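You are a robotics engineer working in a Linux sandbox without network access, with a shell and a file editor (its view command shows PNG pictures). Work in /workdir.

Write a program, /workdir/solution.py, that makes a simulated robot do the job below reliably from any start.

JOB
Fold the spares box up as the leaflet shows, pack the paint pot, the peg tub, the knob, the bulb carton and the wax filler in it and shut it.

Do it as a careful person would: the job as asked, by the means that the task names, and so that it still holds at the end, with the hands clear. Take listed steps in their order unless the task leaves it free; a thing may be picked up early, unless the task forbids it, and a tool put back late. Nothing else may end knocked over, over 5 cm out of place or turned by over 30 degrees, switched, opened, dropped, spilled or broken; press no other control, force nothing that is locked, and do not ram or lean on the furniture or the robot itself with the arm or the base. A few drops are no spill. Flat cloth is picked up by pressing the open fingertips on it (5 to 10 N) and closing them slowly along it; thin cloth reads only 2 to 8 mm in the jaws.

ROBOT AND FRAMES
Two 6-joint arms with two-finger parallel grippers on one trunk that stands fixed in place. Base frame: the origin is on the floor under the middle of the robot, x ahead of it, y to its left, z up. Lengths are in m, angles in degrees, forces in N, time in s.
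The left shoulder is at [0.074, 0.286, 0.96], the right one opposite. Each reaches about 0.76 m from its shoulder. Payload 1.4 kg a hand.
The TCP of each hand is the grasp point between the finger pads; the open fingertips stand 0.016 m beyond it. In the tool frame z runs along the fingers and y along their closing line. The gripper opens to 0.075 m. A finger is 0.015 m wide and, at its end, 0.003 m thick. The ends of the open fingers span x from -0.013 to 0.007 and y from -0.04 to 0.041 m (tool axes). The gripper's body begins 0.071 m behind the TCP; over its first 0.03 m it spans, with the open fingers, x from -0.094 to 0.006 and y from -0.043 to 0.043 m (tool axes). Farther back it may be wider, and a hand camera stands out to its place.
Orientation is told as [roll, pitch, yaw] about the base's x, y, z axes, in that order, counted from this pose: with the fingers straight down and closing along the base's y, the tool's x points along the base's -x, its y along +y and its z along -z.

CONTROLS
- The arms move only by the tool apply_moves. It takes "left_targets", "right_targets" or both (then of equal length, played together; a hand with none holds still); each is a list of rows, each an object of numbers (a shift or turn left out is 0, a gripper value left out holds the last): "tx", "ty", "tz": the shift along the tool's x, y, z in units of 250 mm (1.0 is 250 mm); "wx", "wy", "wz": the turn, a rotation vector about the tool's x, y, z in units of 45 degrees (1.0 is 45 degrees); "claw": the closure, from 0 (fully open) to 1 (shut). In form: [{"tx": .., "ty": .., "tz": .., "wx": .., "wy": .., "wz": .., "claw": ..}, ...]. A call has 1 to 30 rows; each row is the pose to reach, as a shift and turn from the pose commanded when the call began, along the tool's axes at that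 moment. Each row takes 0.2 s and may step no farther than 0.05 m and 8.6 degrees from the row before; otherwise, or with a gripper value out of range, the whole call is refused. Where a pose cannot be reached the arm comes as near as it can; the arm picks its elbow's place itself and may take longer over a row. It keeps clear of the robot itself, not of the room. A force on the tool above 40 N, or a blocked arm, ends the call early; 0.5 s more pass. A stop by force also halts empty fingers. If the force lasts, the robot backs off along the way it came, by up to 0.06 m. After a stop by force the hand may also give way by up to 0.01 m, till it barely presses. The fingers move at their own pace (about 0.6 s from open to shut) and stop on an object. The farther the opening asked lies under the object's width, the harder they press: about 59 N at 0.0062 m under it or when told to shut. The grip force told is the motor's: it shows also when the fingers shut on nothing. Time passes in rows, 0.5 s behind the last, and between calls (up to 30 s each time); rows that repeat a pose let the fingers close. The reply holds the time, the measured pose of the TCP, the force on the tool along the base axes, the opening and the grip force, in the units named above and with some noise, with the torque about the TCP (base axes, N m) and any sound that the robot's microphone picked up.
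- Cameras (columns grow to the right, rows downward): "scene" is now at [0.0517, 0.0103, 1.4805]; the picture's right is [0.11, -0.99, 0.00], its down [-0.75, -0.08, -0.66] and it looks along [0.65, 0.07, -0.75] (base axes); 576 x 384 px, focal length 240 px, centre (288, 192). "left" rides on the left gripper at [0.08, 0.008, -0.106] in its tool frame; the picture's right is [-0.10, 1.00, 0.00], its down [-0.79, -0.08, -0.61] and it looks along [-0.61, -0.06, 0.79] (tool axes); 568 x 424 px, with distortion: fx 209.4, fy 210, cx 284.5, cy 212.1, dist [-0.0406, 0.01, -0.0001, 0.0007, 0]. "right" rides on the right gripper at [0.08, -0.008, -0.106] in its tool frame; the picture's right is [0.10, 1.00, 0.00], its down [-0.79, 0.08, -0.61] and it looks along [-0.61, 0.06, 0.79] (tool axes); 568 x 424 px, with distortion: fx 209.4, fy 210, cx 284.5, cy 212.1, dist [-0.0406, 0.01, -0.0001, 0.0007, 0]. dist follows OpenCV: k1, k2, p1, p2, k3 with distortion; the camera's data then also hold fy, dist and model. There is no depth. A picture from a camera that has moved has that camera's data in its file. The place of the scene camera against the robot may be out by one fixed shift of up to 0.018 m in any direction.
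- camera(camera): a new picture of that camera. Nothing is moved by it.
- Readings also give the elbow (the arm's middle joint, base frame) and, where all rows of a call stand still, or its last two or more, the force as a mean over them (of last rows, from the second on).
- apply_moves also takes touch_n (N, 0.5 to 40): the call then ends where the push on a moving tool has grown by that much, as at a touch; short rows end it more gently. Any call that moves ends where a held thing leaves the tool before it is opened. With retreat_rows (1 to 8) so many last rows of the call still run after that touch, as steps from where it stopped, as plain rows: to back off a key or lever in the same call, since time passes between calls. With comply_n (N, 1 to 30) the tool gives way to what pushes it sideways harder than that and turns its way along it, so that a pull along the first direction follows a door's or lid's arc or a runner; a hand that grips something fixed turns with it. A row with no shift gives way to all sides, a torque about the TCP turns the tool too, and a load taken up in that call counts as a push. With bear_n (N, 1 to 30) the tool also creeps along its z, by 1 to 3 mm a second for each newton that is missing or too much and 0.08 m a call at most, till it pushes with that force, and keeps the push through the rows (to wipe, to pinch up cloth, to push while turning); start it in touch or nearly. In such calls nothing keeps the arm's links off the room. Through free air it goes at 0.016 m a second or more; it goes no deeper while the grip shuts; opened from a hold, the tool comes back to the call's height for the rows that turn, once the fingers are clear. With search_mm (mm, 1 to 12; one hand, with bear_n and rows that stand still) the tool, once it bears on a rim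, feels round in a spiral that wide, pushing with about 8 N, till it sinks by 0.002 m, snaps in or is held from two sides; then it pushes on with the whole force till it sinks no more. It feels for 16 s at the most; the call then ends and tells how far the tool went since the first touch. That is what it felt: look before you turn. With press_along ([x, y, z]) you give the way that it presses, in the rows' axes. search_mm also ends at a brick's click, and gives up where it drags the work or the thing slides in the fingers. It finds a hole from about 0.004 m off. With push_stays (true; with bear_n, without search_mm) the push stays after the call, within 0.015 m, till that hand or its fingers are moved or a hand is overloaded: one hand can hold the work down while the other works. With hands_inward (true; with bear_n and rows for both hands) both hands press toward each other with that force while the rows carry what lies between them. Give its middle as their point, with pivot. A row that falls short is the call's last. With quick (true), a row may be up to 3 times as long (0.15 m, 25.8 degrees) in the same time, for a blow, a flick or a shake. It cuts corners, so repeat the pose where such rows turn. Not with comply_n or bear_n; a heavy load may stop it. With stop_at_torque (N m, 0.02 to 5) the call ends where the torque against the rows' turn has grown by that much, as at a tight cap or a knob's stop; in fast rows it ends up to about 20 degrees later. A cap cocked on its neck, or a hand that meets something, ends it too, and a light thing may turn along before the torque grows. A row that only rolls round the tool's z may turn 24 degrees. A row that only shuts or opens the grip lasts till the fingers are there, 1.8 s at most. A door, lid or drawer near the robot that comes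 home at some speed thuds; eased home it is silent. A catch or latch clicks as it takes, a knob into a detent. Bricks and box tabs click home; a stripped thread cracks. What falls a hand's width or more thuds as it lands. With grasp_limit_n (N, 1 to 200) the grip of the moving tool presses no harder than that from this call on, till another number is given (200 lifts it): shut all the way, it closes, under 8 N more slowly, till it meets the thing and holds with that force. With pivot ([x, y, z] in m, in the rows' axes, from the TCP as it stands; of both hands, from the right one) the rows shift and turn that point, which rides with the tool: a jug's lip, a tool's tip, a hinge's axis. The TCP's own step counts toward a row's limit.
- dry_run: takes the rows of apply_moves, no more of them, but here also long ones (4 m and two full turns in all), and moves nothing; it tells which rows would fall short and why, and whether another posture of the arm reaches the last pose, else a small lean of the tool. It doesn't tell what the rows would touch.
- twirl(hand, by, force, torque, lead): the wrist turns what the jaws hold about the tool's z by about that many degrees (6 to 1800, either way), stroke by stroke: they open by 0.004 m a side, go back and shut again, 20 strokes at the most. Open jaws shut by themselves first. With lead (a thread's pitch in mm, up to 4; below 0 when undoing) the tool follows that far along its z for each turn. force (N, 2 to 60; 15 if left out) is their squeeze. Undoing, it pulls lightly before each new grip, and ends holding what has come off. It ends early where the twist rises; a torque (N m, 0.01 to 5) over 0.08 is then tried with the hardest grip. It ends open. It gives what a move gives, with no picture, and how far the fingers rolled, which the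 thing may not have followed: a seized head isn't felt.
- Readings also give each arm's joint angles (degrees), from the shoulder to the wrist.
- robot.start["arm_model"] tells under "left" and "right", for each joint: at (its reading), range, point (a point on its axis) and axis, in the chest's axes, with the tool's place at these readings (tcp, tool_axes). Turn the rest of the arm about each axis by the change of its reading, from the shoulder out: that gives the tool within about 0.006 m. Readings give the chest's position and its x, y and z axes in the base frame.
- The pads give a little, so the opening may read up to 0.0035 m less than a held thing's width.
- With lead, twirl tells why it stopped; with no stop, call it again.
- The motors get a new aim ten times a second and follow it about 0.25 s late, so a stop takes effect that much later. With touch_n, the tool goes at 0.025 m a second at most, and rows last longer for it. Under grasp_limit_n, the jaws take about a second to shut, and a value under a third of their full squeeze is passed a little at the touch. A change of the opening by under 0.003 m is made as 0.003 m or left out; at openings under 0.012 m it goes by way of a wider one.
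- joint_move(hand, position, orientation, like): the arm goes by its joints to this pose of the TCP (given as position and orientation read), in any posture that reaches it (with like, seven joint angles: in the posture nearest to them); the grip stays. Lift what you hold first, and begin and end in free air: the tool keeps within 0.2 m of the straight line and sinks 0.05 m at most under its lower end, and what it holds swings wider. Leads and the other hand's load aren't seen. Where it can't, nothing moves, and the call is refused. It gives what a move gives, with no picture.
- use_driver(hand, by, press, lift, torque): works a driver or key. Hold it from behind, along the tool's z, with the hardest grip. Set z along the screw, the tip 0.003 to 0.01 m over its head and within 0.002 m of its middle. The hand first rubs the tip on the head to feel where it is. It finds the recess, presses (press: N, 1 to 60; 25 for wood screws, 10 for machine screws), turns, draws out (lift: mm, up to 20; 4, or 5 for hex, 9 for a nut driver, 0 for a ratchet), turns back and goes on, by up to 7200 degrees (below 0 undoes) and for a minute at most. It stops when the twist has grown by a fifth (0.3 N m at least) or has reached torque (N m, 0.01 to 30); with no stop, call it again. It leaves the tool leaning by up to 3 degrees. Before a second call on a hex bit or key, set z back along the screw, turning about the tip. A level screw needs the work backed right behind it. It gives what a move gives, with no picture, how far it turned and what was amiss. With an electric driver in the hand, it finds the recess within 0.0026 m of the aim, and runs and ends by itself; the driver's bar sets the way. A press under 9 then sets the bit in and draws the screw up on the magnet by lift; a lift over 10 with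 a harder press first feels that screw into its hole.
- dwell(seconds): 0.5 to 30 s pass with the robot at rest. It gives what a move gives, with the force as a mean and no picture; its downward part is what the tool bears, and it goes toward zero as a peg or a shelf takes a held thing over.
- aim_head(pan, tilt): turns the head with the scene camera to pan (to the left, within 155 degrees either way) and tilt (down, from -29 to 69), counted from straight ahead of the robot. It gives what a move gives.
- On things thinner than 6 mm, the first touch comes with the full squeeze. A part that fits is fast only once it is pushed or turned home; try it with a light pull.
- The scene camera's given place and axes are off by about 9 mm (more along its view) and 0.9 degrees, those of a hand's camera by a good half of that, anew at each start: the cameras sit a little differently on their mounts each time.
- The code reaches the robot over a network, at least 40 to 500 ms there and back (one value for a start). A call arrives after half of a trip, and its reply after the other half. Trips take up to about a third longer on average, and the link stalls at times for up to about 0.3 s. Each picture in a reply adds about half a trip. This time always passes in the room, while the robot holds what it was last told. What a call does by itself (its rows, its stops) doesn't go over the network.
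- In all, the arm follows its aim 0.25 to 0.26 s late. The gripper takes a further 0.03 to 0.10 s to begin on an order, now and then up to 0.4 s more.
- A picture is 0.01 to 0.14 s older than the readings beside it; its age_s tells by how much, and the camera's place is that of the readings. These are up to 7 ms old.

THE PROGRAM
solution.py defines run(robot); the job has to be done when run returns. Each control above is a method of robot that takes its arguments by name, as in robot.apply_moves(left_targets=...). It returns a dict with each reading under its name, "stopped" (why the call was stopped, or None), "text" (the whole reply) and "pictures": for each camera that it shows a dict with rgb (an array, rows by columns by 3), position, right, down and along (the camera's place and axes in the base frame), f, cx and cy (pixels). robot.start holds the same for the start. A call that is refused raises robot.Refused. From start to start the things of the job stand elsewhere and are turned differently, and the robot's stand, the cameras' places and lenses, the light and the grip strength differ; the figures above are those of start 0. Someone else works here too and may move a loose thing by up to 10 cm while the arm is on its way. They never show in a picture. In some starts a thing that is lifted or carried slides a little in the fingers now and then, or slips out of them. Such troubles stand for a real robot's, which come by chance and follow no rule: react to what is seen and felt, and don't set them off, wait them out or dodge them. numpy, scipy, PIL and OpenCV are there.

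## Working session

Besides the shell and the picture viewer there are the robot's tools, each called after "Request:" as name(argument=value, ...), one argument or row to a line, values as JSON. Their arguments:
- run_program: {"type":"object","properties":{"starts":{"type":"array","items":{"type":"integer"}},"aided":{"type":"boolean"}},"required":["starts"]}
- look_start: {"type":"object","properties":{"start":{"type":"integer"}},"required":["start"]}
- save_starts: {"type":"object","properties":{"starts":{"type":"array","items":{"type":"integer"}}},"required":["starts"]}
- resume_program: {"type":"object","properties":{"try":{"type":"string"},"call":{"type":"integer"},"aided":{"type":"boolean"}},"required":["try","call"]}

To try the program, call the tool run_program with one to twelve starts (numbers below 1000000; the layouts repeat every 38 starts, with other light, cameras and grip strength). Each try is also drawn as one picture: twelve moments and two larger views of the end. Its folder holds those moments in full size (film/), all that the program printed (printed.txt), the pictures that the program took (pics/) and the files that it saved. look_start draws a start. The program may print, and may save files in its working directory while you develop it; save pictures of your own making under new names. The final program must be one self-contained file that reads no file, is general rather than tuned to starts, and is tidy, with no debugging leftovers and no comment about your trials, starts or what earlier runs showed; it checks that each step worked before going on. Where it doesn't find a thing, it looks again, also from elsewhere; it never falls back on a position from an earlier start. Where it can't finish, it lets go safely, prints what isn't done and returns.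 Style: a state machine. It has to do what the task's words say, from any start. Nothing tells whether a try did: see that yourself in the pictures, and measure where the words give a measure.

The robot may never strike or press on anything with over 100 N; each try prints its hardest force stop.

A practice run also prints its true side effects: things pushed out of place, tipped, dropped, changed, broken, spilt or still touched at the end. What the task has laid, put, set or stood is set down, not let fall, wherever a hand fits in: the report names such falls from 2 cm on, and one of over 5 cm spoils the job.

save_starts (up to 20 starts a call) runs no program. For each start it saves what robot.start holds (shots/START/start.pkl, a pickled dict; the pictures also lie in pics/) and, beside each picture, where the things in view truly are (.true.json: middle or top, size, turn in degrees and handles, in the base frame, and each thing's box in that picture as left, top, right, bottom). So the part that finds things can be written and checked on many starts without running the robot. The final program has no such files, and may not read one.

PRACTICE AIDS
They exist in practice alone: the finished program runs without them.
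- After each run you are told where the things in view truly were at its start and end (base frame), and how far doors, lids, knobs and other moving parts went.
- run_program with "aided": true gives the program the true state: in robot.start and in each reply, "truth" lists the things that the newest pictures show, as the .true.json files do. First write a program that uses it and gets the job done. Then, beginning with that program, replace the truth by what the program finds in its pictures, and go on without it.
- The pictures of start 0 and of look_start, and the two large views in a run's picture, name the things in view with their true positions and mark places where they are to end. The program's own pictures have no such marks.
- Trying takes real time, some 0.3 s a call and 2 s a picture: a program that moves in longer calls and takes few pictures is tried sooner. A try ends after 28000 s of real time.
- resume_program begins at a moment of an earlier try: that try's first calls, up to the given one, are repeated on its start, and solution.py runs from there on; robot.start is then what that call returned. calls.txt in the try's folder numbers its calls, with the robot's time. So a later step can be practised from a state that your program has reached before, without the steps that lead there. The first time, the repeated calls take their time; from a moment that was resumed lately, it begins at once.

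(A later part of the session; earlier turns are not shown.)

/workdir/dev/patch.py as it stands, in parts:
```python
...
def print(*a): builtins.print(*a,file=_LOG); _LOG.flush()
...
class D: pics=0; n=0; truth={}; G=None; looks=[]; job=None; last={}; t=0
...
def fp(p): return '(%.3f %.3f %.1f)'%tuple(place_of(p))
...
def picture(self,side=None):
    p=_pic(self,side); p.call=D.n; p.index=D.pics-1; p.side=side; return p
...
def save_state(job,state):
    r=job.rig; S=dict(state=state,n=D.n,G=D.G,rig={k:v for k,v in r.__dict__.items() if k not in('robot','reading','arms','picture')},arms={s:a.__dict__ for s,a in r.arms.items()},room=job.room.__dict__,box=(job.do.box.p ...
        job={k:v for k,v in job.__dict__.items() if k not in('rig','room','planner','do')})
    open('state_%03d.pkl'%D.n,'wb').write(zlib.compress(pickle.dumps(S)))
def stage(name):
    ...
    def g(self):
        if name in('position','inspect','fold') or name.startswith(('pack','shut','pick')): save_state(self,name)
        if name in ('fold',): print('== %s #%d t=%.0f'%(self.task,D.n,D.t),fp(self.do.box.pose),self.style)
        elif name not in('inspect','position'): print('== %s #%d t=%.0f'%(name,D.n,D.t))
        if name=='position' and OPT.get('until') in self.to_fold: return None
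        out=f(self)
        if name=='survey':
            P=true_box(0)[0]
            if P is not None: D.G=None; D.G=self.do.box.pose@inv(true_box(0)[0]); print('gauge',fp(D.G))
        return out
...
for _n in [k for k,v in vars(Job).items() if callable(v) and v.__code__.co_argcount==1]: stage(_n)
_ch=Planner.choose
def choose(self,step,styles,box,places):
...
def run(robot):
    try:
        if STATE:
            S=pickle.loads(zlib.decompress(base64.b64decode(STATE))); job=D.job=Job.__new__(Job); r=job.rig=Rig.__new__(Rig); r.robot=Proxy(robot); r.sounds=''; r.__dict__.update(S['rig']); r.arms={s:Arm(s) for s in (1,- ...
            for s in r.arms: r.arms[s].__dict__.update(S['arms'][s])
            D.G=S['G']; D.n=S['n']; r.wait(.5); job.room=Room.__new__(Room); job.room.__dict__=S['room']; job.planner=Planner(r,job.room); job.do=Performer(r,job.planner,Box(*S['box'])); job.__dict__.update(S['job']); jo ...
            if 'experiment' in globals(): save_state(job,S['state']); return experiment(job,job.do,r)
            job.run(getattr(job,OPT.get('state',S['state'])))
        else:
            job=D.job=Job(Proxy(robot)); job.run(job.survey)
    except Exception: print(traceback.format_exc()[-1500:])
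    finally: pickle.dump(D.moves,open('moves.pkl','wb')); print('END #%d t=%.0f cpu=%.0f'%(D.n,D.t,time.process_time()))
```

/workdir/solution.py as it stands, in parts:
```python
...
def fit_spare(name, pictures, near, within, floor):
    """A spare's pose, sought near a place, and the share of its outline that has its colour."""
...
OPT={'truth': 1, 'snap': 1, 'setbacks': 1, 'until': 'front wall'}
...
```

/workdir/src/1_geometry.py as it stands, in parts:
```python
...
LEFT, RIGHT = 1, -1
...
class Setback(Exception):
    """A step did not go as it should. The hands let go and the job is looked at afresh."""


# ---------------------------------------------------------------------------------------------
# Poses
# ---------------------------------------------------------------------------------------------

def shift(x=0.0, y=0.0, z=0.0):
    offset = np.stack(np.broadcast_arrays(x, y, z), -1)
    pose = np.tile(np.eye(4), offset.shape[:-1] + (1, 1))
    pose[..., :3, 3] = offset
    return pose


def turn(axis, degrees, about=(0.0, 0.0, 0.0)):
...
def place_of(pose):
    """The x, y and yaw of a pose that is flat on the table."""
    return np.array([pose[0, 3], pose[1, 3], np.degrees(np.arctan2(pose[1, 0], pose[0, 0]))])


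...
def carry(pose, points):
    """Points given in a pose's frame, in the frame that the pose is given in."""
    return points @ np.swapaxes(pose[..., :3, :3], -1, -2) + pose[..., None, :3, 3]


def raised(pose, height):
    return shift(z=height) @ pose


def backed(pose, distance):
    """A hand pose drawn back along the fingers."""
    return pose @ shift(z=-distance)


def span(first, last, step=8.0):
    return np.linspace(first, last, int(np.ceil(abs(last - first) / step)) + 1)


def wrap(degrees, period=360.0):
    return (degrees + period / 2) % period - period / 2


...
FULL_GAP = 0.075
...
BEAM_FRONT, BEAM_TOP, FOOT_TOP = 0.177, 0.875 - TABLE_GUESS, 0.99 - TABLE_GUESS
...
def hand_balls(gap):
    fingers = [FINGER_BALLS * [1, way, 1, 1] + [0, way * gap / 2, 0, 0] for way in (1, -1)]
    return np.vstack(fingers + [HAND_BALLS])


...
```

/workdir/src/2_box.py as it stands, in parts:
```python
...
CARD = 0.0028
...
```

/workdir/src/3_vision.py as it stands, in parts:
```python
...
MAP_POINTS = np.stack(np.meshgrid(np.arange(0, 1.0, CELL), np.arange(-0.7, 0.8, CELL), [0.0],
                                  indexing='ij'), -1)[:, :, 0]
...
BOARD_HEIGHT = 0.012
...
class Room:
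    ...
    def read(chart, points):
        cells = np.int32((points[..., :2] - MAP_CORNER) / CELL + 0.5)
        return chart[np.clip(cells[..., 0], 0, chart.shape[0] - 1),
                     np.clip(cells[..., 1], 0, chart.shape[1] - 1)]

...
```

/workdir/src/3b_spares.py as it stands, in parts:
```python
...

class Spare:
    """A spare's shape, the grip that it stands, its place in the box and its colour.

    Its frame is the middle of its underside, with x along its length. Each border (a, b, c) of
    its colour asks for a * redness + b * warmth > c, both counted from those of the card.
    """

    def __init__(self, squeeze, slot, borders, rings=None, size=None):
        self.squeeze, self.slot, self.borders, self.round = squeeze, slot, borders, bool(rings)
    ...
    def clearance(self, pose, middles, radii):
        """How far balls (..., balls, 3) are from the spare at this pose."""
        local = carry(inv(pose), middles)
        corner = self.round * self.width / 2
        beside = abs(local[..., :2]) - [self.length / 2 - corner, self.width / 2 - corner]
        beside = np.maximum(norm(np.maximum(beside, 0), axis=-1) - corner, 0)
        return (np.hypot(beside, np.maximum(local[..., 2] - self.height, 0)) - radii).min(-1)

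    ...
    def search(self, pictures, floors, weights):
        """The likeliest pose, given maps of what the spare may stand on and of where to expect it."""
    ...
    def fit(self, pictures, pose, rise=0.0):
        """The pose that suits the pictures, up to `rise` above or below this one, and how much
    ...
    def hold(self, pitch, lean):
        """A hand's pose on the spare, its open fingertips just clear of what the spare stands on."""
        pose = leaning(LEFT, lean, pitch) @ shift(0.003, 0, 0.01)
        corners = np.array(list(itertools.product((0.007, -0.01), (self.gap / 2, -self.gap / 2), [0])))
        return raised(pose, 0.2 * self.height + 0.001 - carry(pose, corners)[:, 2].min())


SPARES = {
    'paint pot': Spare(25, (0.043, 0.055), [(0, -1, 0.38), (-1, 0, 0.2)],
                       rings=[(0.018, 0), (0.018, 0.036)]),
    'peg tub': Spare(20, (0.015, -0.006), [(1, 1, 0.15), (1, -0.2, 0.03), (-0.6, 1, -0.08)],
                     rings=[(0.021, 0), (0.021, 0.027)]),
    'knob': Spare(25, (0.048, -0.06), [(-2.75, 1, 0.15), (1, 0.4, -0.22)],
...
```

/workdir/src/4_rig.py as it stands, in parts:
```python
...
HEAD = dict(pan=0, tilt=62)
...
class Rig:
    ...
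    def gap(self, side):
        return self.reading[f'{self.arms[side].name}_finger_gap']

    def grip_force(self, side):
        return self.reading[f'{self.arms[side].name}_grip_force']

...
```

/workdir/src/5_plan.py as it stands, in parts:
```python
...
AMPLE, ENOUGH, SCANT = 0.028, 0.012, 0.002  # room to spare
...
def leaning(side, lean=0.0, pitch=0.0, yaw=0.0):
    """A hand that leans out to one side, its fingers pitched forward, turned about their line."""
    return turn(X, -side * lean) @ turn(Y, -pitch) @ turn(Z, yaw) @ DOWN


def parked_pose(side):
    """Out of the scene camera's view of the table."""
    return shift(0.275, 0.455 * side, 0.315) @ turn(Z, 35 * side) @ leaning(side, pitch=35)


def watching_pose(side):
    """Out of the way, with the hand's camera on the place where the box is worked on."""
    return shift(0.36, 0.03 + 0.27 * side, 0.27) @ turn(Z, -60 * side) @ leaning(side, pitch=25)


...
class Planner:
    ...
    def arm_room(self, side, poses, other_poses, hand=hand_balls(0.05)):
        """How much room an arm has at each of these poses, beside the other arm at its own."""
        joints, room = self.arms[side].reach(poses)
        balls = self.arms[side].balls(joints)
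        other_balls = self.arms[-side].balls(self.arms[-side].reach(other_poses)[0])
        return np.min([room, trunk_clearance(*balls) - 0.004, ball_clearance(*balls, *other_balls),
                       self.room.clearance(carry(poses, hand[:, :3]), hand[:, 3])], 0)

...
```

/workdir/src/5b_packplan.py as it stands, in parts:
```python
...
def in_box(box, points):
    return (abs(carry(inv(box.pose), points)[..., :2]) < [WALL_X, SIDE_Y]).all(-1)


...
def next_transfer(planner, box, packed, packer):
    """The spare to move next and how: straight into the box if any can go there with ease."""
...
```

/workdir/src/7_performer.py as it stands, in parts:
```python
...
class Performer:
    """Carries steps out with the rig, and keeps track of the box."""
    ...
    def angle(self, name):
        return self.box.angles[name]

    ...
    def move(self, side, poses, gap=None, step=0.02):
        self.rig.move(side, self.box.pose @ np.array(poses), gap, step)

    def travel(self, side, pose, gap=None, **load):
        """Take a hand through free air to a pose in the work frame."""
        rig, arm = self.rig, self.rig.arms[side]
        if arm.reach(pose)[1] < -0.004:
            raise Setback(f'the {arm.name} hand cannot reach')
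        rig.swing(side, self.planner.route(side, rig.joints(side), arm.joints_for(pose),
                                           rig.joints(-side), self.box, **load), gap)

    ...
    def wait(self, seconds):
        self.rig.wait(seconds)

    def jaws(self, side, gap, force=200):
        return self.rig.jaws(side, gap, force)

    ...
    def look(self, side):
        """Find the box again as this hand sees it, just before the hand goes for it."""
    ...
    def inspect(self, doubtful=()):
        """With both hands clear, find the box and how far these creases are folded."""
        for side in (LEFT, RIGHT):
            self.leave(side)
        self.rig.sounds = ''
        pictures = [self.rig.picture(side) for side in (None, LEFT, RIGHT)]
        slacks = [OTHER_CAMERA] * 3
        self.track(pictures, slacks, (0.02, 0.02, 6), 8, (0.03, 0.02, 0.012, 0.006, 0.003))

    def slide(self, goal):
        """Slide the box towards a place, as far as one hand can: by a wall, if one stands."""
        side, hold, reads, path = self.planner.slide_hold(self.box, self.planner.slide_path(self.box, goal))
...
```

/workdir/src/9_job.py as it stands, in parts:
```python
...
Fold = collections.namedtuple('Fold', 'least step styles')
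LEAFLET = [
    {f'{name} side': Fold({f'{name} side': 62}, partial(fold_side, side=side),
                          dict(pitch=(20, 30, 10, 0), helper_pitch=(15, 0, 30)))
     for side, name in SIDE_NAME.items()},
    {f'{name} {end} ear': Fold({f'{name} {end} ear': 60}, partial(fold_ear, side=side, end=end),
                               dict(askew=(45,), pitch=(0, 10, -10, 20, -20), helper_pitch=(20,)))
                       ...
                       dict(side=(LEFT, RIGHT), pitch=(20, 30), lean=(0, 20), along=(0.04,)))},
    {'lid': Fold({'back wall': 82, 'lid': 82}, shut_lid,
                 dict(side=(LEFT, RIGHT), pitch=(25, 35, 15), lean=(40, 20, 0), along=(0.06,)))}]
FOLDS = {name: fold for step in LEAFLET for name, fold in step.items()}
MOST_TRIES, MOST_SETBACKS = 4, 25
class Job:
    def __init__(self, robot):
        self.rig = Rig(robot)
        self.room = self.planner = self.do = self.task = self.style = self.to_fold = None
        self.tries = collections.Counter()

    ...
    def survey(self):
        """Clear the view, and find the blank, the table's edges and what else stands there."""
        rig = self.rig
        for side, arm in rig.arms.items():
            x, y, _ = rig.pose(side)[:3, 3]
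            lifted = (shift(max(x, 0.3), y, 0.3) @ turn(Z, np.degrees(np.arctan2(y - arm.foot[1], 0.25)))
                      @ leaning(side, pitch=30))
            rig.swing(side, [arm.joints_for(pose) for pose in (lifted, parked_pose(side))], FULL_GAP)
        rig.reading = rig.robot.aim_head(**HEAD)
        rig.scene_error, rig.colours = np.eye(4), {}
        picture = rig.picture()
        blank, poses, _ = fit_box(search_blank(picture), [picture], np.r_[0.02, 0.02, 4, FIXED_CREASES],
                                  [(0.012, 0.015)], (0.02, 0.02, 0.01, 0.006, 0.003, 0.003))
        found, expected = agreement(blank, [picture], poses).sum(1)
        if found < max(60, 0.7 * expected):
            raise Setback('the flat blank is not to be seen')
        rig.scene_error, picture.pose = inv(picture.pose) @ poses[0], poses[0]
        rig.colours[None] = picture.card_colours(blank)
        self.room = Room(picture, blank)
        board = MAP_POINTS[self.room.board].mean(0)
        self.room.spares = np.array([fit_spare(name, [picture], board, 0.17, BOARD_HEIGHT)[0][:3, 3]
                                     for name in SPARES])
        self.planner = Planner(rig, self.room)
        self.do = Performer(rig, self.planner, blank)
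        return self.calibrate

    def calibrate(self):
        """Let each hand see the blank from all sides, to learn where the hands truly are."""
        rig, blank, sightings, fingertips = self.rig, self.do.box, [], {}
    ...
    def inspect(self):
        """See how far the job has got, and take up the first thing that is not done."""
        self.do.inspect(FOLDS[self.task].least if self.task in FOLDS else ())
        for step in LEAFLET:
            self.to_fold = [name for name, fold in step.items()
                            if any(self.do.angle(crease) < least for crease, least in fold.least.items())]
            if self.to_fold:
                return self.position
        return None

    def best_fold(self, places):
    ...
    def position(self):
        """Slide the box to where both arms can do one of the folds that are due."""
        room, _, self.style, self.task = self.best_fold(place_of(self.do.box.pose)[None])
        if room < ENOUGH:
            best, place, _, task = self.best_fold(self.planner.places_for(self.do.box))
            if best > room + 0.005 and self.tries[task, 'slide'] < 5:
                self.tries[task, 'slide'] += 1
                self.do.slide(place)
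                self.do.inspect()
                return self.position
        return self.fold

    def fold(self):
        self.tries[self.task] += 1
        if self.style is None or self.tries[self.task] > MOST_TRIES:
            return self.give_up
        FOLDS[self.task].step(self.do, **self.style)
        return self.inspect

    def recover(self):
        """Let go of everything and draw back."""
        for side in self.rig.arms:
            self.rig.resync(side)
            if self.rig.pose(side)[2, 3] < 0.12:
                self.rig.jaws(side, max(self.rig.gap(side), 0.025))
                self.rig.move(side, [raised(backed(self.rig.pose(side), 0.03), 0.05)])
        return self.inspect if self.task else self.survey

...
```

```bash
cd /workdir; cat > src/8_packer.py <<'E'
class Packer:
    """Keeps track of the spares, and moves them."""

    def __init__(self, do):
        self.do, self.rig, self.room = do, do.rig, do.planner.room
        self.packed = {}  # their poses in the box frame

    def where(self, name):
        return self.do.box.pose @ self.packed[name] if name in self.packed else self.room.spares[name]

    def note(self, name, pose):
        self.packed.pop(name, None)
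        self.room.spares.pop(name, None)
        if in_box(self.do.box, pose[None, :3, 3])[0]:
            self.packed[name] = inv(self.do.box.pose) @ pose
        else:
            self.room.spares[name] = pose

    def find(self, name, pictures, within=2.0, rise=0.0):
        """Look for a spare, first of all where it was. Tells whether it was seen."""
        spare, room = SPARES[name], self.room
        last = self.where(name)[:3, 3] if name in self.packed | room.spares else MAP_POINTS[room.board].mean(0)
        away = norm((MAP_POINTS - last)[..., :2], axis=-1)
        likely = (room.on_table > 0) & (room.to_tall > 0.02) | (room.to_board < 0.02)
        weights = (likely & (away < within) & (MAP_POINTS[..., 0] > BEAM_FRONT)) / (1 + (away / 0.15) ** 2)
        floors = np.where(in_box(self.do.box, MAP_POINTS), CARD, room.board * BOARD_HEIGHT)
        pose, share = spare.fit(pictures, spare.search(pictures, floors, weights), rise)
        if share > SEEN_SHARE:
            self.note(name, pose)
        return share > SEEN_SHARE

    def look_closely(self, name, side, grasp):
        """See a spare from beside and from above the grasp. Tells whether it was seen."""
        above = raised(backed(grasp, 0.02), 0.065)
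        aside = raised(above, 0.03) @ shift(y=np.array([0.09, -0.09, 0.05, -0.05]))
        room = self.do.planner.arm_room(side, aside, watching_pose(-side))
        balls = hand_balls(FULL_GAP)
        room = np.minimum(room, self.do.box.clearance(carry(aside, balls[:, :3]), balls[:, 3]))
        pictures = []
        for view in (aside[np.minimum(room, ENOUGH).argmax()], above):
            self.do.travel(side, view, FULL_GAP)
            pictures.append(self.rig.picture(side))
        planned = self.where(name)
        if not self.find(name, pictures[1:], 0.14):
            return False
        return norm((self.where(name) - planned)[:2, 3]) > 0.04 or self.find(name, pictures, 0.03, 0.018)

    def holds(self, side, spare):
        return 0.55 * spare.width < self.rig.gap(side) < spare.width + 0.006

    def set_down(self, side, spare, pose):
        """Lower a spare till it stands, let go and rise."""
        rig = self.rig
        rig.move(side, [raised(pose, 0.015)], step=0.012)
        for depth in span(0, 0.028, 0.004):
            rig.move(side, [raised(pose, -depth)], step=0.005)
            height = rig.pose(side)[2, 3] - pose[2, 3]
            if height > 0.005 - depth:
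                break
        rig.move(side, [raised(pose, height - 0.002)])
        rig.jaws(side, rig.gap(side) + 0.014, spare.squeeze)
        rig.move(side, [raised(pose, OVER_WALL)], step=0.015)

    def transfer(self, name, plan):
        """Move a spare as planned, unless a close look shows that it stands otherwise."""
        rig, spare, side, planned = self.rig, SPARES[name], plan.side, self.where(name)
        if not self.look_closely(name, side, planned @ turn(Z, plan.heading) @ plan.hold):
            raise Lost(name)
        seen = self.where(name)
        turned = wrap(place_of(seen)[2] - place_of(planned)[2], 180) * (not spare.round)
        if norm((seen - planned)[:2, 3]) > 0.025 or abs(turned) > 20:
            return
        grasp = shift(*seen[:3, 3]) @ turn(Z, place_of(planned)[2] + turned + plan.heading) @ plan.hold
        lifted = raised(grasp, OVER_WALL - seen[2, 3])
        rig.move(side, [raised(grasp, 0.045)], spare.gap)
        rig.move(side, [grasp, grasp], step=0.01)
        rig.jaws(side, 0.0, spare.squeeze)
        if not self.holds(side, spare):
            raise Setback(f'the jaws missed the {name}')
        goal, box = plan.goal, self.do.box
        load = np.c_[carry(inv(plan.hold), spare.hull[::2]), np.zeros(len(spare.hull[::2]))]
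        self.note(name, shift(*goal[:3, 3] * [1, 1, 0]))
        self.room.spares.pop(name, None)
        try:
            rig.move(side, [lifted], step=0.012)
            self.do.travel(side, raised(goal @ plan.hold, OVER_WALL), load=load)
            if name in self.packed:
                self.do.look(side)
                goal = self.do.box.pose @ inv(box.pose) @ goal
            self.set_down(side, spare, goal @ plan.hold)
        except Setback:
            goal = shift(*rig.pose(side)[:2, 3])
            rig.wait(1)
            if self.holds(side, spare) and rig.grip_force(side) > 3:
                rig.move(side, [raised(rig.pose(side), max(0, lifted[2, 3] - rig.pose(side)[2, 3]))])
                self.do.travel(side, lifted, load=load)
                self.set_down(side, spare, grasp)
                goal = seen
            raise
        finally:
            self.note(name, goal)


E
python3 - <<'E'
p='/workdir/src/1_geometry.py'; s=open(p).read()
s=s.replace('''looked at afresh."""
''','''looked at afresh."""


class Lost(Exception):
    """A spare is not to be seen where it was."""
''')
open(p,'w').write(s)
p='/workdir/src/3b_spares.py'; s=open(p).read()
s=s.replace("class Spare:","SEEN_SHARE = 0.45  # so much of a spare's top has to show its colour\n\n\nclass Spare:")
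open(p,'w').write(s)
p='/workdir/src/7_performer.py'; s=open(p).read()
s=s.replace("""(0.03, 0.02, 0.012, 0.006, 0.003))

""","""(0.03, 0.02, 0.012, 0.006, 0.003))
        return pictures

""")
open(p,'w').write(s)
p='/workdir/src/9_job.py'; s=open(p).read()
s=s.replace("""    {'lid': Fold(""","""    {'packing': Fold({}, reach_into_box, dict(side=(RIGHT, LEFT), pitch=(10, 25), heading=(0, 45)))},
    {'lid': Fold(""")
s=s.replace("""        board = MAP_POINTS[self.room.board].mean(0)
        self.room.spares = np.array([fit_spare(name, [picture], board, 0.17, BOARD_HEIGHT)[0][:3, 3]
                                     for name in SPARES])
        self.planner = Planner(rig, self.room)
        self.do = Performer(rig, self.planner, blank)
""","""        self.planner = Planner(rig, self.room)
        self.do = Performer(rig, self.planner, blank)
        self.packer = Packer(self.do)
        for name in SPARES:
            self.packer.find(name, [picture], 0.2)
""")
s=s.replace("""        self.do.inspect(FOLDS[self.task].least if self.task in FOLDS else ())
        for step in LEAFLET:
            self.to_fold = [name for name, fold in step.items()
                            if any(self.do.angle(crease) < least for crease, least in fold.least.items())]
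            if self.to_fold:
                return self.position
        return None
""","""        scene = self.do.inspect(FOLDS[self.task].least if self.task in FOLDS else ())[0]
        if self.do.angle('lid') < 45:
            for name in SPARES:
                self.packer.find(name, [scene], 0.14)
        for step in LEAFLET:
            self.to_fold = [name for name in step if self.is_due(name)]
            if self.to_fold:
                return self.position
        return None

    def is_due(self, task):
        if task == 'packing':
            return len(self.packer.packed) < len(SPARES)
        return any(self.do.angle(crease) < least for crease, least in FOLDS[task].least.items())
""")
s=s.replace("""        return self.fold

""","""        return self.pack if self.task == 'packing' else self.fold

""")
s=s.replace("""    def recover(self):""","""    def pack(self):
        if len(self.packer.packed | self.room.spares) < len(SPARES):
            return self.seek
        name, plan = next_transfer(self.planner, self.do.box, self.packer.packed, self.style['side'])
        self.tries[name] += 1
        if self.tries[name] > 3 * MOST_TRIES:
            return self.give_up
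        try:
            self.packer.transfer(name, plan)
        except Lost:
            del self.room.spares[name]
        return self.inspect

    def seek(self):
        \"\"\"Look all over the table for what is missing: with the head, then with each hand.\"\"\"
        def all_found(picture):
            missing = SPARES.keys() - self.packer.packed - self.room.spares.keys()
            return all([self.packer.find(name, [picture]) for name in missing])

        rig = self.rig
        for side in rig.arms:
            self.do.travel(side, parked_pose(side), FULL_GAP)
        for pan in (-30, 30, 0):
            rig.reading = rig.robot.aim_head(**HEAD | dict(pan=pan))
            found = all_found(rig.picture())
        for side, bearing in itertools.product((RIGHT, LEFT), (20, 45, 0, 70)):
            if not found:
                view = turn(Z, -side * bearing, rig.arms[side].foot) @ shift(0.5, 0.3 * side, 0.24)
                self.do.travel(side, view @ leaning(side, pitch=20))
                found = all_found(rig.picture(side))
                self.do.travel(side, parked_pose(side))
        return self.inspect if found else self.give_up

    def recover(self):""")
s=s.replace("self.room = self.planner = self.do = self.task","self.room = self.planner = self.do = self.packer = self.task")
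open(p,'w').write(s)

p='/workdir/dev/patch.py'; s=open(p).read()
s=s.replace("if k not in('rig','room','planner','do')})","if k not in('rig','room','planner','do','packer')},packed=job.packer.packed)")
s=s.replace("job.tries['setbacks']=0\n","""job.tries['setbacks']=0
            job.packer=Packer(job.do); job.packer.packed=S.get('packed',{})
            if not isinstance(job.room.spares,dict): job.room.spares={n:shift(*c[:2],.012) for n,c in zip(SPARES,job.room.spares)}
""")
s=s.replace("_ch=Planner.choose","""_find=Packer.find
def find(self,name,pictures,*a):
    ok=_find(self,name,pictures,*a); t=D.truth.get(name); hand=pictures[0].side
    if t and t['call']>=pictures[0].call and ok and D.G is not None:
        c=carry(D.G,np.array([t['centre']])-[0,0,.74+SPARES[name].height/2])[0]; P=self.where(name); d=(P[:3,3]-c)*1e3
        y=wrap(place_of(P)[2]-t['yaw']-place_of(D.G)[2],180)*(not SPARES[name].round)
        if len(pictures)>1 or norm(d)>18: print('  find',name,len(pictures),hand,'err %.0f %.0f %.0f, %.0f'%(*d,y),'tilt %d'%t['tilt'] if t['tilt'] else '')
    elif not ok and (hand or t and t['call']>=pictures[0].call): print('  not seen',name,len(pictures),hand,'#%d'%D.n)
    return ok
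Packer.find=find
_tr=Packer.transfer
def transfer(self,name,plan):
    v=plan.hold[:3,2]; print('  %s %s room %.0f worth %.0f head %d tilt %.0f %.0f'%(name,'LR'[plan.side<0],plan.room*1e3,plan.worth*1e3,plan.heading,*np.degrees(np.arcsin(v[:2]))),fp(self.where(name)),'->',fp(inv(self.do.box.pose)@plan.goal)); return _tr(self,name,plan)
Packer.transfer=transfer
_ch=Planner.choose""")
s=s.replace("elif name not in('inspect','position'):","elif name not in('inspect','position'):")
open(p,'w').write(s)
E
dev/build truth=1 snap=lid setbacks=2 resume=073:671 state=inspect until=lid
```

```text
/workdir/runs/073_start14/state_671.pkl position
```

Request:
resume_program(
  try="073_start14",
  call=671,
  aided=true,
)

```text
start 14: the program ran to its end; ended at 978 s after 110 calls; force stops 0; side effects: none; picture: runs/076_start14/film.png
truly, at the start (base frame, m): spares box middle [0.395, 0.037, 0.741], turned -74.0 degrees; paint pot middle [0.708, -0.201, 0.77], turned -90.0 degrees; spares box inside top [0.396, 0.037, 0.743], turned -74.0 degrees; peg tub middle [0.686, -0.285, 0.765], turned -90.0 degrees; knob middle [0.621, -0.201, 0.766], turned -90.0 degrees; bulb carton middle [0.591, -0.283, 0.768], turned -82.0 degrees; wax filler middle [0.518, -0.221, 0.762], turned -95.0 degrees; spares box wall top middle [0.272, 0.002, 0.741], turned to -0.0 degrees (shut 90.0, open 0.0); spares box front wall middle [0.298, 0.009, 0.741], turned to -0.0 degrees (shut 90.0, open 0.0); spares box inner wall middle [0.247, -0.006, 0.741], turned to 0.0 degrees (shut 90.0, open 0.0); spares box left front ear middle [0.26, 0.133, 0.741], turned to -0.0 degrees (shut 90.0, open 0.0); spares box right front ear middle [0.332, -0.116, 0.741],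 turned to -0.0 degrees (shut 90.0, open 0.0); spares box left side middle [0.358, 0.162, 0.741], turned to 0.0 degrees (shut 90.0, open 0.0); spares box right side middle [0.431, -0.088, 0.741], turned to 0.0 degrees (shut 90.0, open 0.0); spares box back wall middle [0.491, 0.065, 0.741], turned to -0.0 degrees (shut 90.0, open 0.0); spares box left back ear middle [0.454, 0.189, 0.741], turned to 0.0 degrees (shut 90.0, open 0.0)
truly, at the end (base frame, m): spares box middle [0.373, 0.007, 0.741], turned -63.0 degrees; paint pot middle [0.391, 0.059, 0.761], turned -126.0 degrees; spares box inside top [0.375, 0.008, 0.743], turned -63.0 degrees; peg tub middle [0.381, 0.006, 0.756], turned -47.0 degrees; knob middle [0.423, 0.01, 0.757], turned 14.0 degrees; bulb carton middle [0.336, 0.053, 0.759], turned 25.0 degrees; wax filler middle [0.391, -0.049, 0.753], turned -154.0 degrees; spares box left lid wing middle [0.468, 0.17, 0.834], turned to 85.1 degrees (shut 90.0, open 0.0); spares box right side middle [0.421, -0.088, 0.765], turned to 88.8 degrees (shut 90.0, open 0.0); spares box wall top middle [0.307, -0.025, 0.789], turned to 78.5 degrees (shut 90.0, open 0.0); spares box lid flap middle [0.557, 0.099, 0.877], turned to 103.3 degrees (shut 90.0, open 0.0); spares box left back ear middle [0.405, 0.113, 0.765], turned to 84.7 degrees (shut 90.0, open 0.0); spares box left side middle [0.325, 0.103, 0.765], turned to 88.8 degrees (shut 90.0, open 0.0); spares box inner wall middle [0.311, -0.024, 0.767], turned to 100.4 degrees (shut 90.0, open 0.0); spares box front wall middle [0.304, -0.027, 0.765], turned to 89.5 degrees (shut 90.0, open 0.0); spares box lid middle [0.522, 0.082, 0.819], turned to -0.3 degrees (shut 90.0, open 0.0)
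truly, parts that move: spares box wall top turns from 90 (shut) to 0 (open) degrees: -0 at the start, -0 to 80 on the way, 78.5 at the end; spares box front wall turns from 90 (shut) to 0 (open) degrees: -0 at the start, -0 to 90.5 on the way, 89.5 at the end; spares box inner wall turns from 90 (shut) to 0 (open) degrees: 0 at the start, 0 to 101.9 on the way, 100.4 at the end; spares box left front ear turns from 90 (shut) to 0 (open) degrees: -0 at the start, -0 to -0 on the way, -0 at the end; spares box right front ear turns from 90 (shut) to 0 (open) degrees: -0 at the start, -0 to 90 on the way, 89.6 at the end; spares box left side turns from 90 (shut) to 0 (open) degrees: 0 at the start, 0 to 88.8 on the way, 88.8 at the end; spares box right side turns from 90 (shut) to 0 (open) degrees: 0 at the start, 0 to 89.1 on the way, 88.8 at the end; spares box back wall turns from 90 (shut) to 0 (open) degrees: -0 at the start, -1.2 to 59 on the way, 40.8 at the end
```

```bash
cd /workdir; dev/lg 076
```

```text
--- runs/076_start14
 inspect #675 (0.381 -0.000 27.2) err -3 -0 -0.3  LW=85 RFE=90(-5) RS=89 WT=78(-4) TK=103 LBE=85 IW=100 FW=90 LS=89 RBE=85 
== pack #675 t=837
  wax filler R room 20 worth 60 head 0 tilt 38 0 (0.534 -0.231 86.7) -> (-0.011 -0.060 0.0)
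  find wax filler 2 -1 err -1 -3 2, 0 
 look #686 (0.381 -0.000 27.2) err -3 0 -0.3  WT=78(-9) RW=85 BW=41 
 inspect #696 (0.382 -0.000 27.1) err -4 -0 -0.4   
== pack #696 t=863
  knob R room 20 worth 54 head 0 tilt 30 0 (0.636 -0.209 13.1) -> (0.048 -0.020 90.0)
  find knob 2 -1 err -1 -0 5, -0 
 look #707 (0.382 -0.000 27.2) err -3 0 -0.2  IW=100(-7) 
 inspect #717 (0.382 -0.000 27.1) err -3 1 -0.3  RFE=90(-5) 
== pack #717 t=890
  bulb carton R room 20 worth 56 head -180 tilt 10 10 (0.607 -0.292 101.6) -> (-0.016 0.055 -0.0)
  find bulb carton 2 -1 err -1 0 4, -1 
 look #728 (0.382 0.000 27.2) err -3 2 -0.1  LW=85(+7) 
 inspect #738 (0.382 -0.000 27.1) err -2 1 -0.3   
== pack #738 t=920
  peg tub R room 19 worth 55 head 0 tilt 38 0 (0.692 -0.287 -1.4) -> (0.005 -0.006 15.0)
  find peg tub 2 -1 err 1 1 1, 0 
 look #749 (0.382 0.000 27.2) err -3 1 -1.3  BW=41(-8) 
 inspect #760 (0.382 -0.000 27.1) err -3 0 -0.3   
== pack #760 t=949
  paint pot R room 13 worth 35 head -15 tilt 45 7 (0.727 -0.209 18.4) -> (0.043 0.035 -60.0)
  find paint pot 2 -1 err 4 1 1, -0 
 look #771 (0.382 0.000 27.2) err -3 -4 -0.4  IW=100(-8) LS=89(-7) BW=41(-8) 
 inspect #781 (0.382 -0.000 27.1) err -4 1 -0.3   
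END #781 t=978 cpu=7
```

View /workdir/runs/076_start14/film.png

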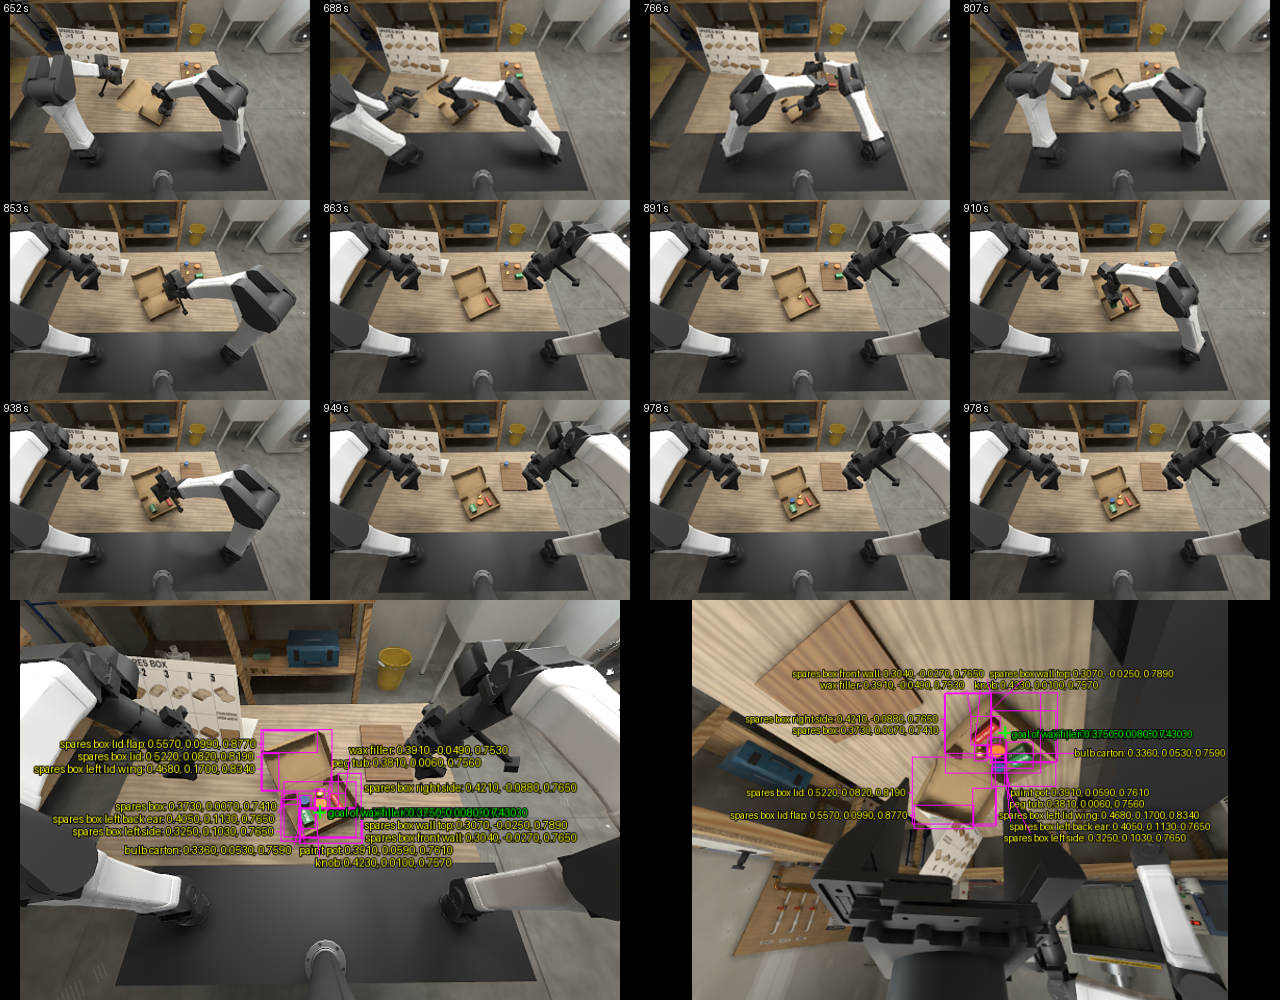

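```bash
cd /workdir; python3 - <<'E'
p='/workdir/dev/patch.py'; s=open(p).read()
s=s.replace("        out=f(self)\n        if name=='survey'","        out=f(self)\n        if name=='fold' and OPT.get('once'): self.do.inspect(); return None\n        if name=='survey'")
open(p,'w').write(s)
E
dev/build truth=1 snap=lid setbacks=1 resume=076:781 state=position once=1
```

```text
/workdir/runs/076_start14/state_781.pkl position
```

Request:
resume_program(
  try="076_start14",
  call=781,
  aided=true,
)

```text
start 14: the program ran to its end; ended at 1058 s after 99 calls; force stops 0; side effects: none; picture: runs/077_start14/film.png
truly, at the start (base frame, m): spares box middle [0.395, 0.037, 0.741], turned -74.0 degrees; paint pot middle [0.708, -0.201, 0.77], turned -90.0 degrees; spares box inside top [0.396, 0.037, 0.743], turned -74.0 degrees; peg tub middle [0.686, -0.285, 0.765], turned -90.0 degrees; knob middle [0.621, -0.201, 0.766], turned -90.0 degrees; bulb carton middle [0.591, -0.283, 0.768], turned -82.0 degrees; wax filler middle [0.518, -0.221, 0.762], turned -95.0 degrees; spares box wall top middle [0.272, 0.002, 0.741], turned to -0.0 degrees (shut 90.0, open 0.0); spares box front wall middle [0.298, 0.009, 0.741], turned to -0.0 degrees (shut 90.0, open 0.0); spares box inner wall middle [0.247, -0.006, 0.741], turned to 0.0 degrees (shut 90.0, open 0.0); spares box left front ear middle [0.26, 0.133, 0.741], turned to -0.0 degrees (shut 90.0, open 0.0); spares box right front ear middle [0.332, -0.116, 0.741], turned to -0.0 degrees (shut 90.0, open 0.0); spares box left side middle [0.358, 0.162, 0.741], turned to 0.0 degrees (shut 90.0, open 0.0); spares box right side middle [0.431, -0.088, 0.741], turned to 0.0 degrees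 (shut 90.0, open 0.0); spares box back wall middle [0.491, 0.065, 0.741], turned to -0.0 degrees (shut 90.0, open 0.0); spares box left back ear middle [0.454, 0.189, 0.741], turned to 0.0 degrees (shut 90.0, open 0.0)
truly, at the end (base frame, m): spares box middle [0.391, -0.037, 0.741], turned -53.0 degrees; spares box inside top [0.393, -0.036, 0.743], turned -53.0 degrees; peg tub middle [0.399, -0.037, 0.756], turned -37.0 degrees; bulb carton middle [0.346, 0.001, 0.759], turned 36.0 degrees; wax filler middle [0.419, -0.09, 0.753], turned -143.0 degrees; spares box lid flap middle [0.357, -0.063, 0.85], turned to 103.2 degrees (shut 90.0, open 0.0); spares box right lid wing middle [0.462, -0.112, 0.815], turned to 87.3 degrees (shut 90.0, open 0.0); spares box wall top middle [0.333, -0.081, 0.789], turned to 78.6 degrees (shut 90.0, open 0.0); spares box lid middle [0.41, -0.023, 0.828], turned to 63.6 degrees (shut 90.0, open 0.0); spares box front wall middle [0.33, -0.083, 0.765], turned to 89.5 degrees (shut 90.0, open 0.0); spares box inner wall middle [0.336, -0.079, 0.767], turned to 100.3 degrees (shut 90.0, open 0.0); spares box right side middle [0.456, -0.122, 0.765], turned to 89.5 degrees (shut 90.0, open 0.0); spares box left lid wing middle [0.338, 0.052, 0.815], turned to 87.3 degrees (shut 90.0, open 0.0); spares box right back ear middle [0.498, -0.056, 0.765], turned to 89.0 degrees (shut 90.0, open 0.0); spares box left back ear middle [0.401, 0.072, 0.765], turned to 89.0 degrees (shut 90.0, open 0.0); spares box left side middle [0.327, 0.048, 0.765], turned to 89.5 degrees (shut 90.0, open 0.0)
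truly, parts that move: spares box wall top turns from 90 (shut) to 0 (open) degrees: -0 at the start, -0 to 78.8 on the way, 78.6 at the end; spares box front wall turns from 90 (shut) to 0 (open) degrees: -0 at the start, -0 to 89.7 on the way, 89.5 at the end; spares box inner wall turns from 90 (shut) to 0 (open) degrees: 0 at the start, 0 to 101.6 on the way, 100.3 at the end; spares box left front ear turns from 90 (shut) to 0 (open) degrees: -0 at the start, -0 to -0 on the way, -0 at the end; spares box right front ear turns from 90 (shut) to 0 (open) degrees: -0 at the start, -0 to 89.9 on the way, 89.9 at the end; spares box left side turns from 90 (shut) to 0 (open) degrees: 0 at the start, 0 to 89.5 on the way, 89.5 at the end; spares box right side turns from 90 (shut) to 0 (open) degrees: 0 at the start, 0 to 89.5 on the way, 89.5 at the end; spares box back wall turns from 90 (shut) to 0 (open) degrees: -0 at the start, -0 to 90.5 on the way, 83.3 at the end
```

```bash
cd /workdir; dev/lg 077
```

```text
--- runs/077_start14
  choose room 28 [ 0.42  -0.055 18.   ] 1 25 40 0.06
  #787 move take:91 R lag[-1  1  2] g40 F[-3  0  1]   LBE=85
  #792 jaws let_go:0 R lag[1 4 2] g25 F[0 0 0] (0.419 -0.046 19.0)  
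 inspect #798 (0.419 -0.046 19.0) err -5 1 -0.3  RFE=90(-6) LW=85 LS=89 
== lid #798 t=996 (0.415 -0.045 18.7) {'side': 1, 'pitch': 25, 'lean': 40, 'along': 0.06}
 look #802 (0.419 -0.046 19.1) err -3 -1 -0.5  LW=85(+7) TK=103 
  #806 grip take:92 R lag[ 1 -1  2] g9 F[ 0 -1  1]   
  #814 push lever:65 L lag[ 1  6 -8] g0 F[ 0  0 -2] (0.419 -0.048 17.8)  
  #816 push lever:65 L lag[  1   7 -10] g0 F[ 1  1 -1]   RBE=87 LBE=87
  #818 push lever:65 L lag[ 3  7 -9] g0 F[1 1 0]   LID=2
  #824 push lever:65 L lag[ 5  3 -4] g0 F[2 0 0]   LID=4
  #826 push lever:65 L lag[ 4  2 -5] g0 F[1 0 0]   RBE=89 LBE=89
  #830 push lever:65 L lag[10  2 -1] g0 F[2 0 0]   LID=12
  #832 push lever:65 L lag[13  2  0] g0 F[3 0 0]   LID=17
  #834 push lever:65 L lag[13  0  1] g0 F[1 0 0]   LID=24
  #836 push lever:65 L lag[11 -1  3] g0 F[ 4  0 -1]   LID=32
  #838 push lever:65 L lag[16 -3  8] g0 F[0 1 0]   LID=37
  #840 push lever:65 L lag[19 -6 11] g0 F[3 0 1]   LID=43 TK=113
  #848 push lever:65 L lag[ 35 -14  23] g0 F[5 0 3] (0.418 -0.047 18.7)  
  #852 jaws let_go:0 R lag[-1 -2  1] g30 F[ 0 -1  0] (0.410 -0.042 28.1)  LID=48 TK=116
  #854 move let_go:1 R lag[-2  2 -2] g30 F[ 0  0 -1]   TK=104
  #857 push lever:65 L lag[ 8 -4  8] g0 F[1 0 2] (0.400 -0.044 37.7)  BW=90 LID=44
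  #859 push lever:65 L lag[11 -5 10] g0 F[3 1 2]   LID=48
  #861 push lever:65 L lag[11 -5 11] g0 F[1 0 1]   LID=56
  #863 push lever:65 L lag[10 -7 12] g0 F[1 0 3]   LID=64
  #865 push lever:65 L lag[ 9 -9 12] g0 F[0 0 3]   LID=73
  #867 push lever:65 L lag[ 7 -8 13] g0 F[0 0 2]   LID=82 LW=87
  #871 push lever:65 L lag[  7 -11  15] g0 F[0 0 1]   LID=84
  #873 push press:46 L lag[ 15 -30  35] g0 F[0 0 9]   LID=93
  #876 move shut_lid:77 L lag[-1  0 -2] g0 F[1 0 0]   BW=83 LID=67
 inspect #880 (0.400 -0.044 37.8) err -5 -0 -0.2  FW=90(-8) RW=87 LID=64 LBE=89(-6) 
END #880 t=1058 cpu=6
```

```bash
cd /workdir; cat dev/pic; dev/pic 077 867,871,873,876 scene -s 4 -k 180,130,330,260,1; grep -n "heard" runs/077*/calls.txt | tail; tail -12 runs/077*/calls.txt | cut -c1-200
```

```text
#!/usr/bin/env python3
"""dev/pic RUN calls(a-b,c) [cam] [mont args] -> montage of the pictures of those calls"""
import sys,glob,os,subprocess,shutil
d=sorted(glob.glob('/workdir/runs/'+sys.argv[1]+'*'))[0]; L=[l.split() for l in open(d+'/piclist.txt')]; F=[f for f in sorted(glob.glob(d+'/pics/*.png'),key=lambda f:int(os.path.basename(f).split('_')[0])) if '/000_' not in f][-len(L):]
R=[(int(p.split('-')[0]),int(p.split('-')[-1])) for p in sys.argv[2].split(',')]; a=sys.argv[3:]; cam=a.pop(0) if a and not a[0].startswith('-') else ''
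out=[]; os.makedirs('/tmp/pp',exist_ok=True)
for (n,c),f in zip(L,F):
    if any(x<=int(n)<=y for x,y in R) and cam in c: out.append('/tmp/pp/c%s_%s.png'%(n,c)); shutil.copy(f,out[-1])
subprocess.run(['python3','/workdir/dev/mont.py']+out+a)
869 1040.0 s camera
870 1040.8 s apply_moves
871 1040.8 s camera
872 1043.2 s apply_moves
873 1043.3 s camera
874 1050.9 s dwell
875 1054.0 s apply_moves
876 1054.1 s camera
877 1057.5 s apply_moves
878 1057.6 s camera
879 1057.7 s camera
880 1057.8 s camera
```

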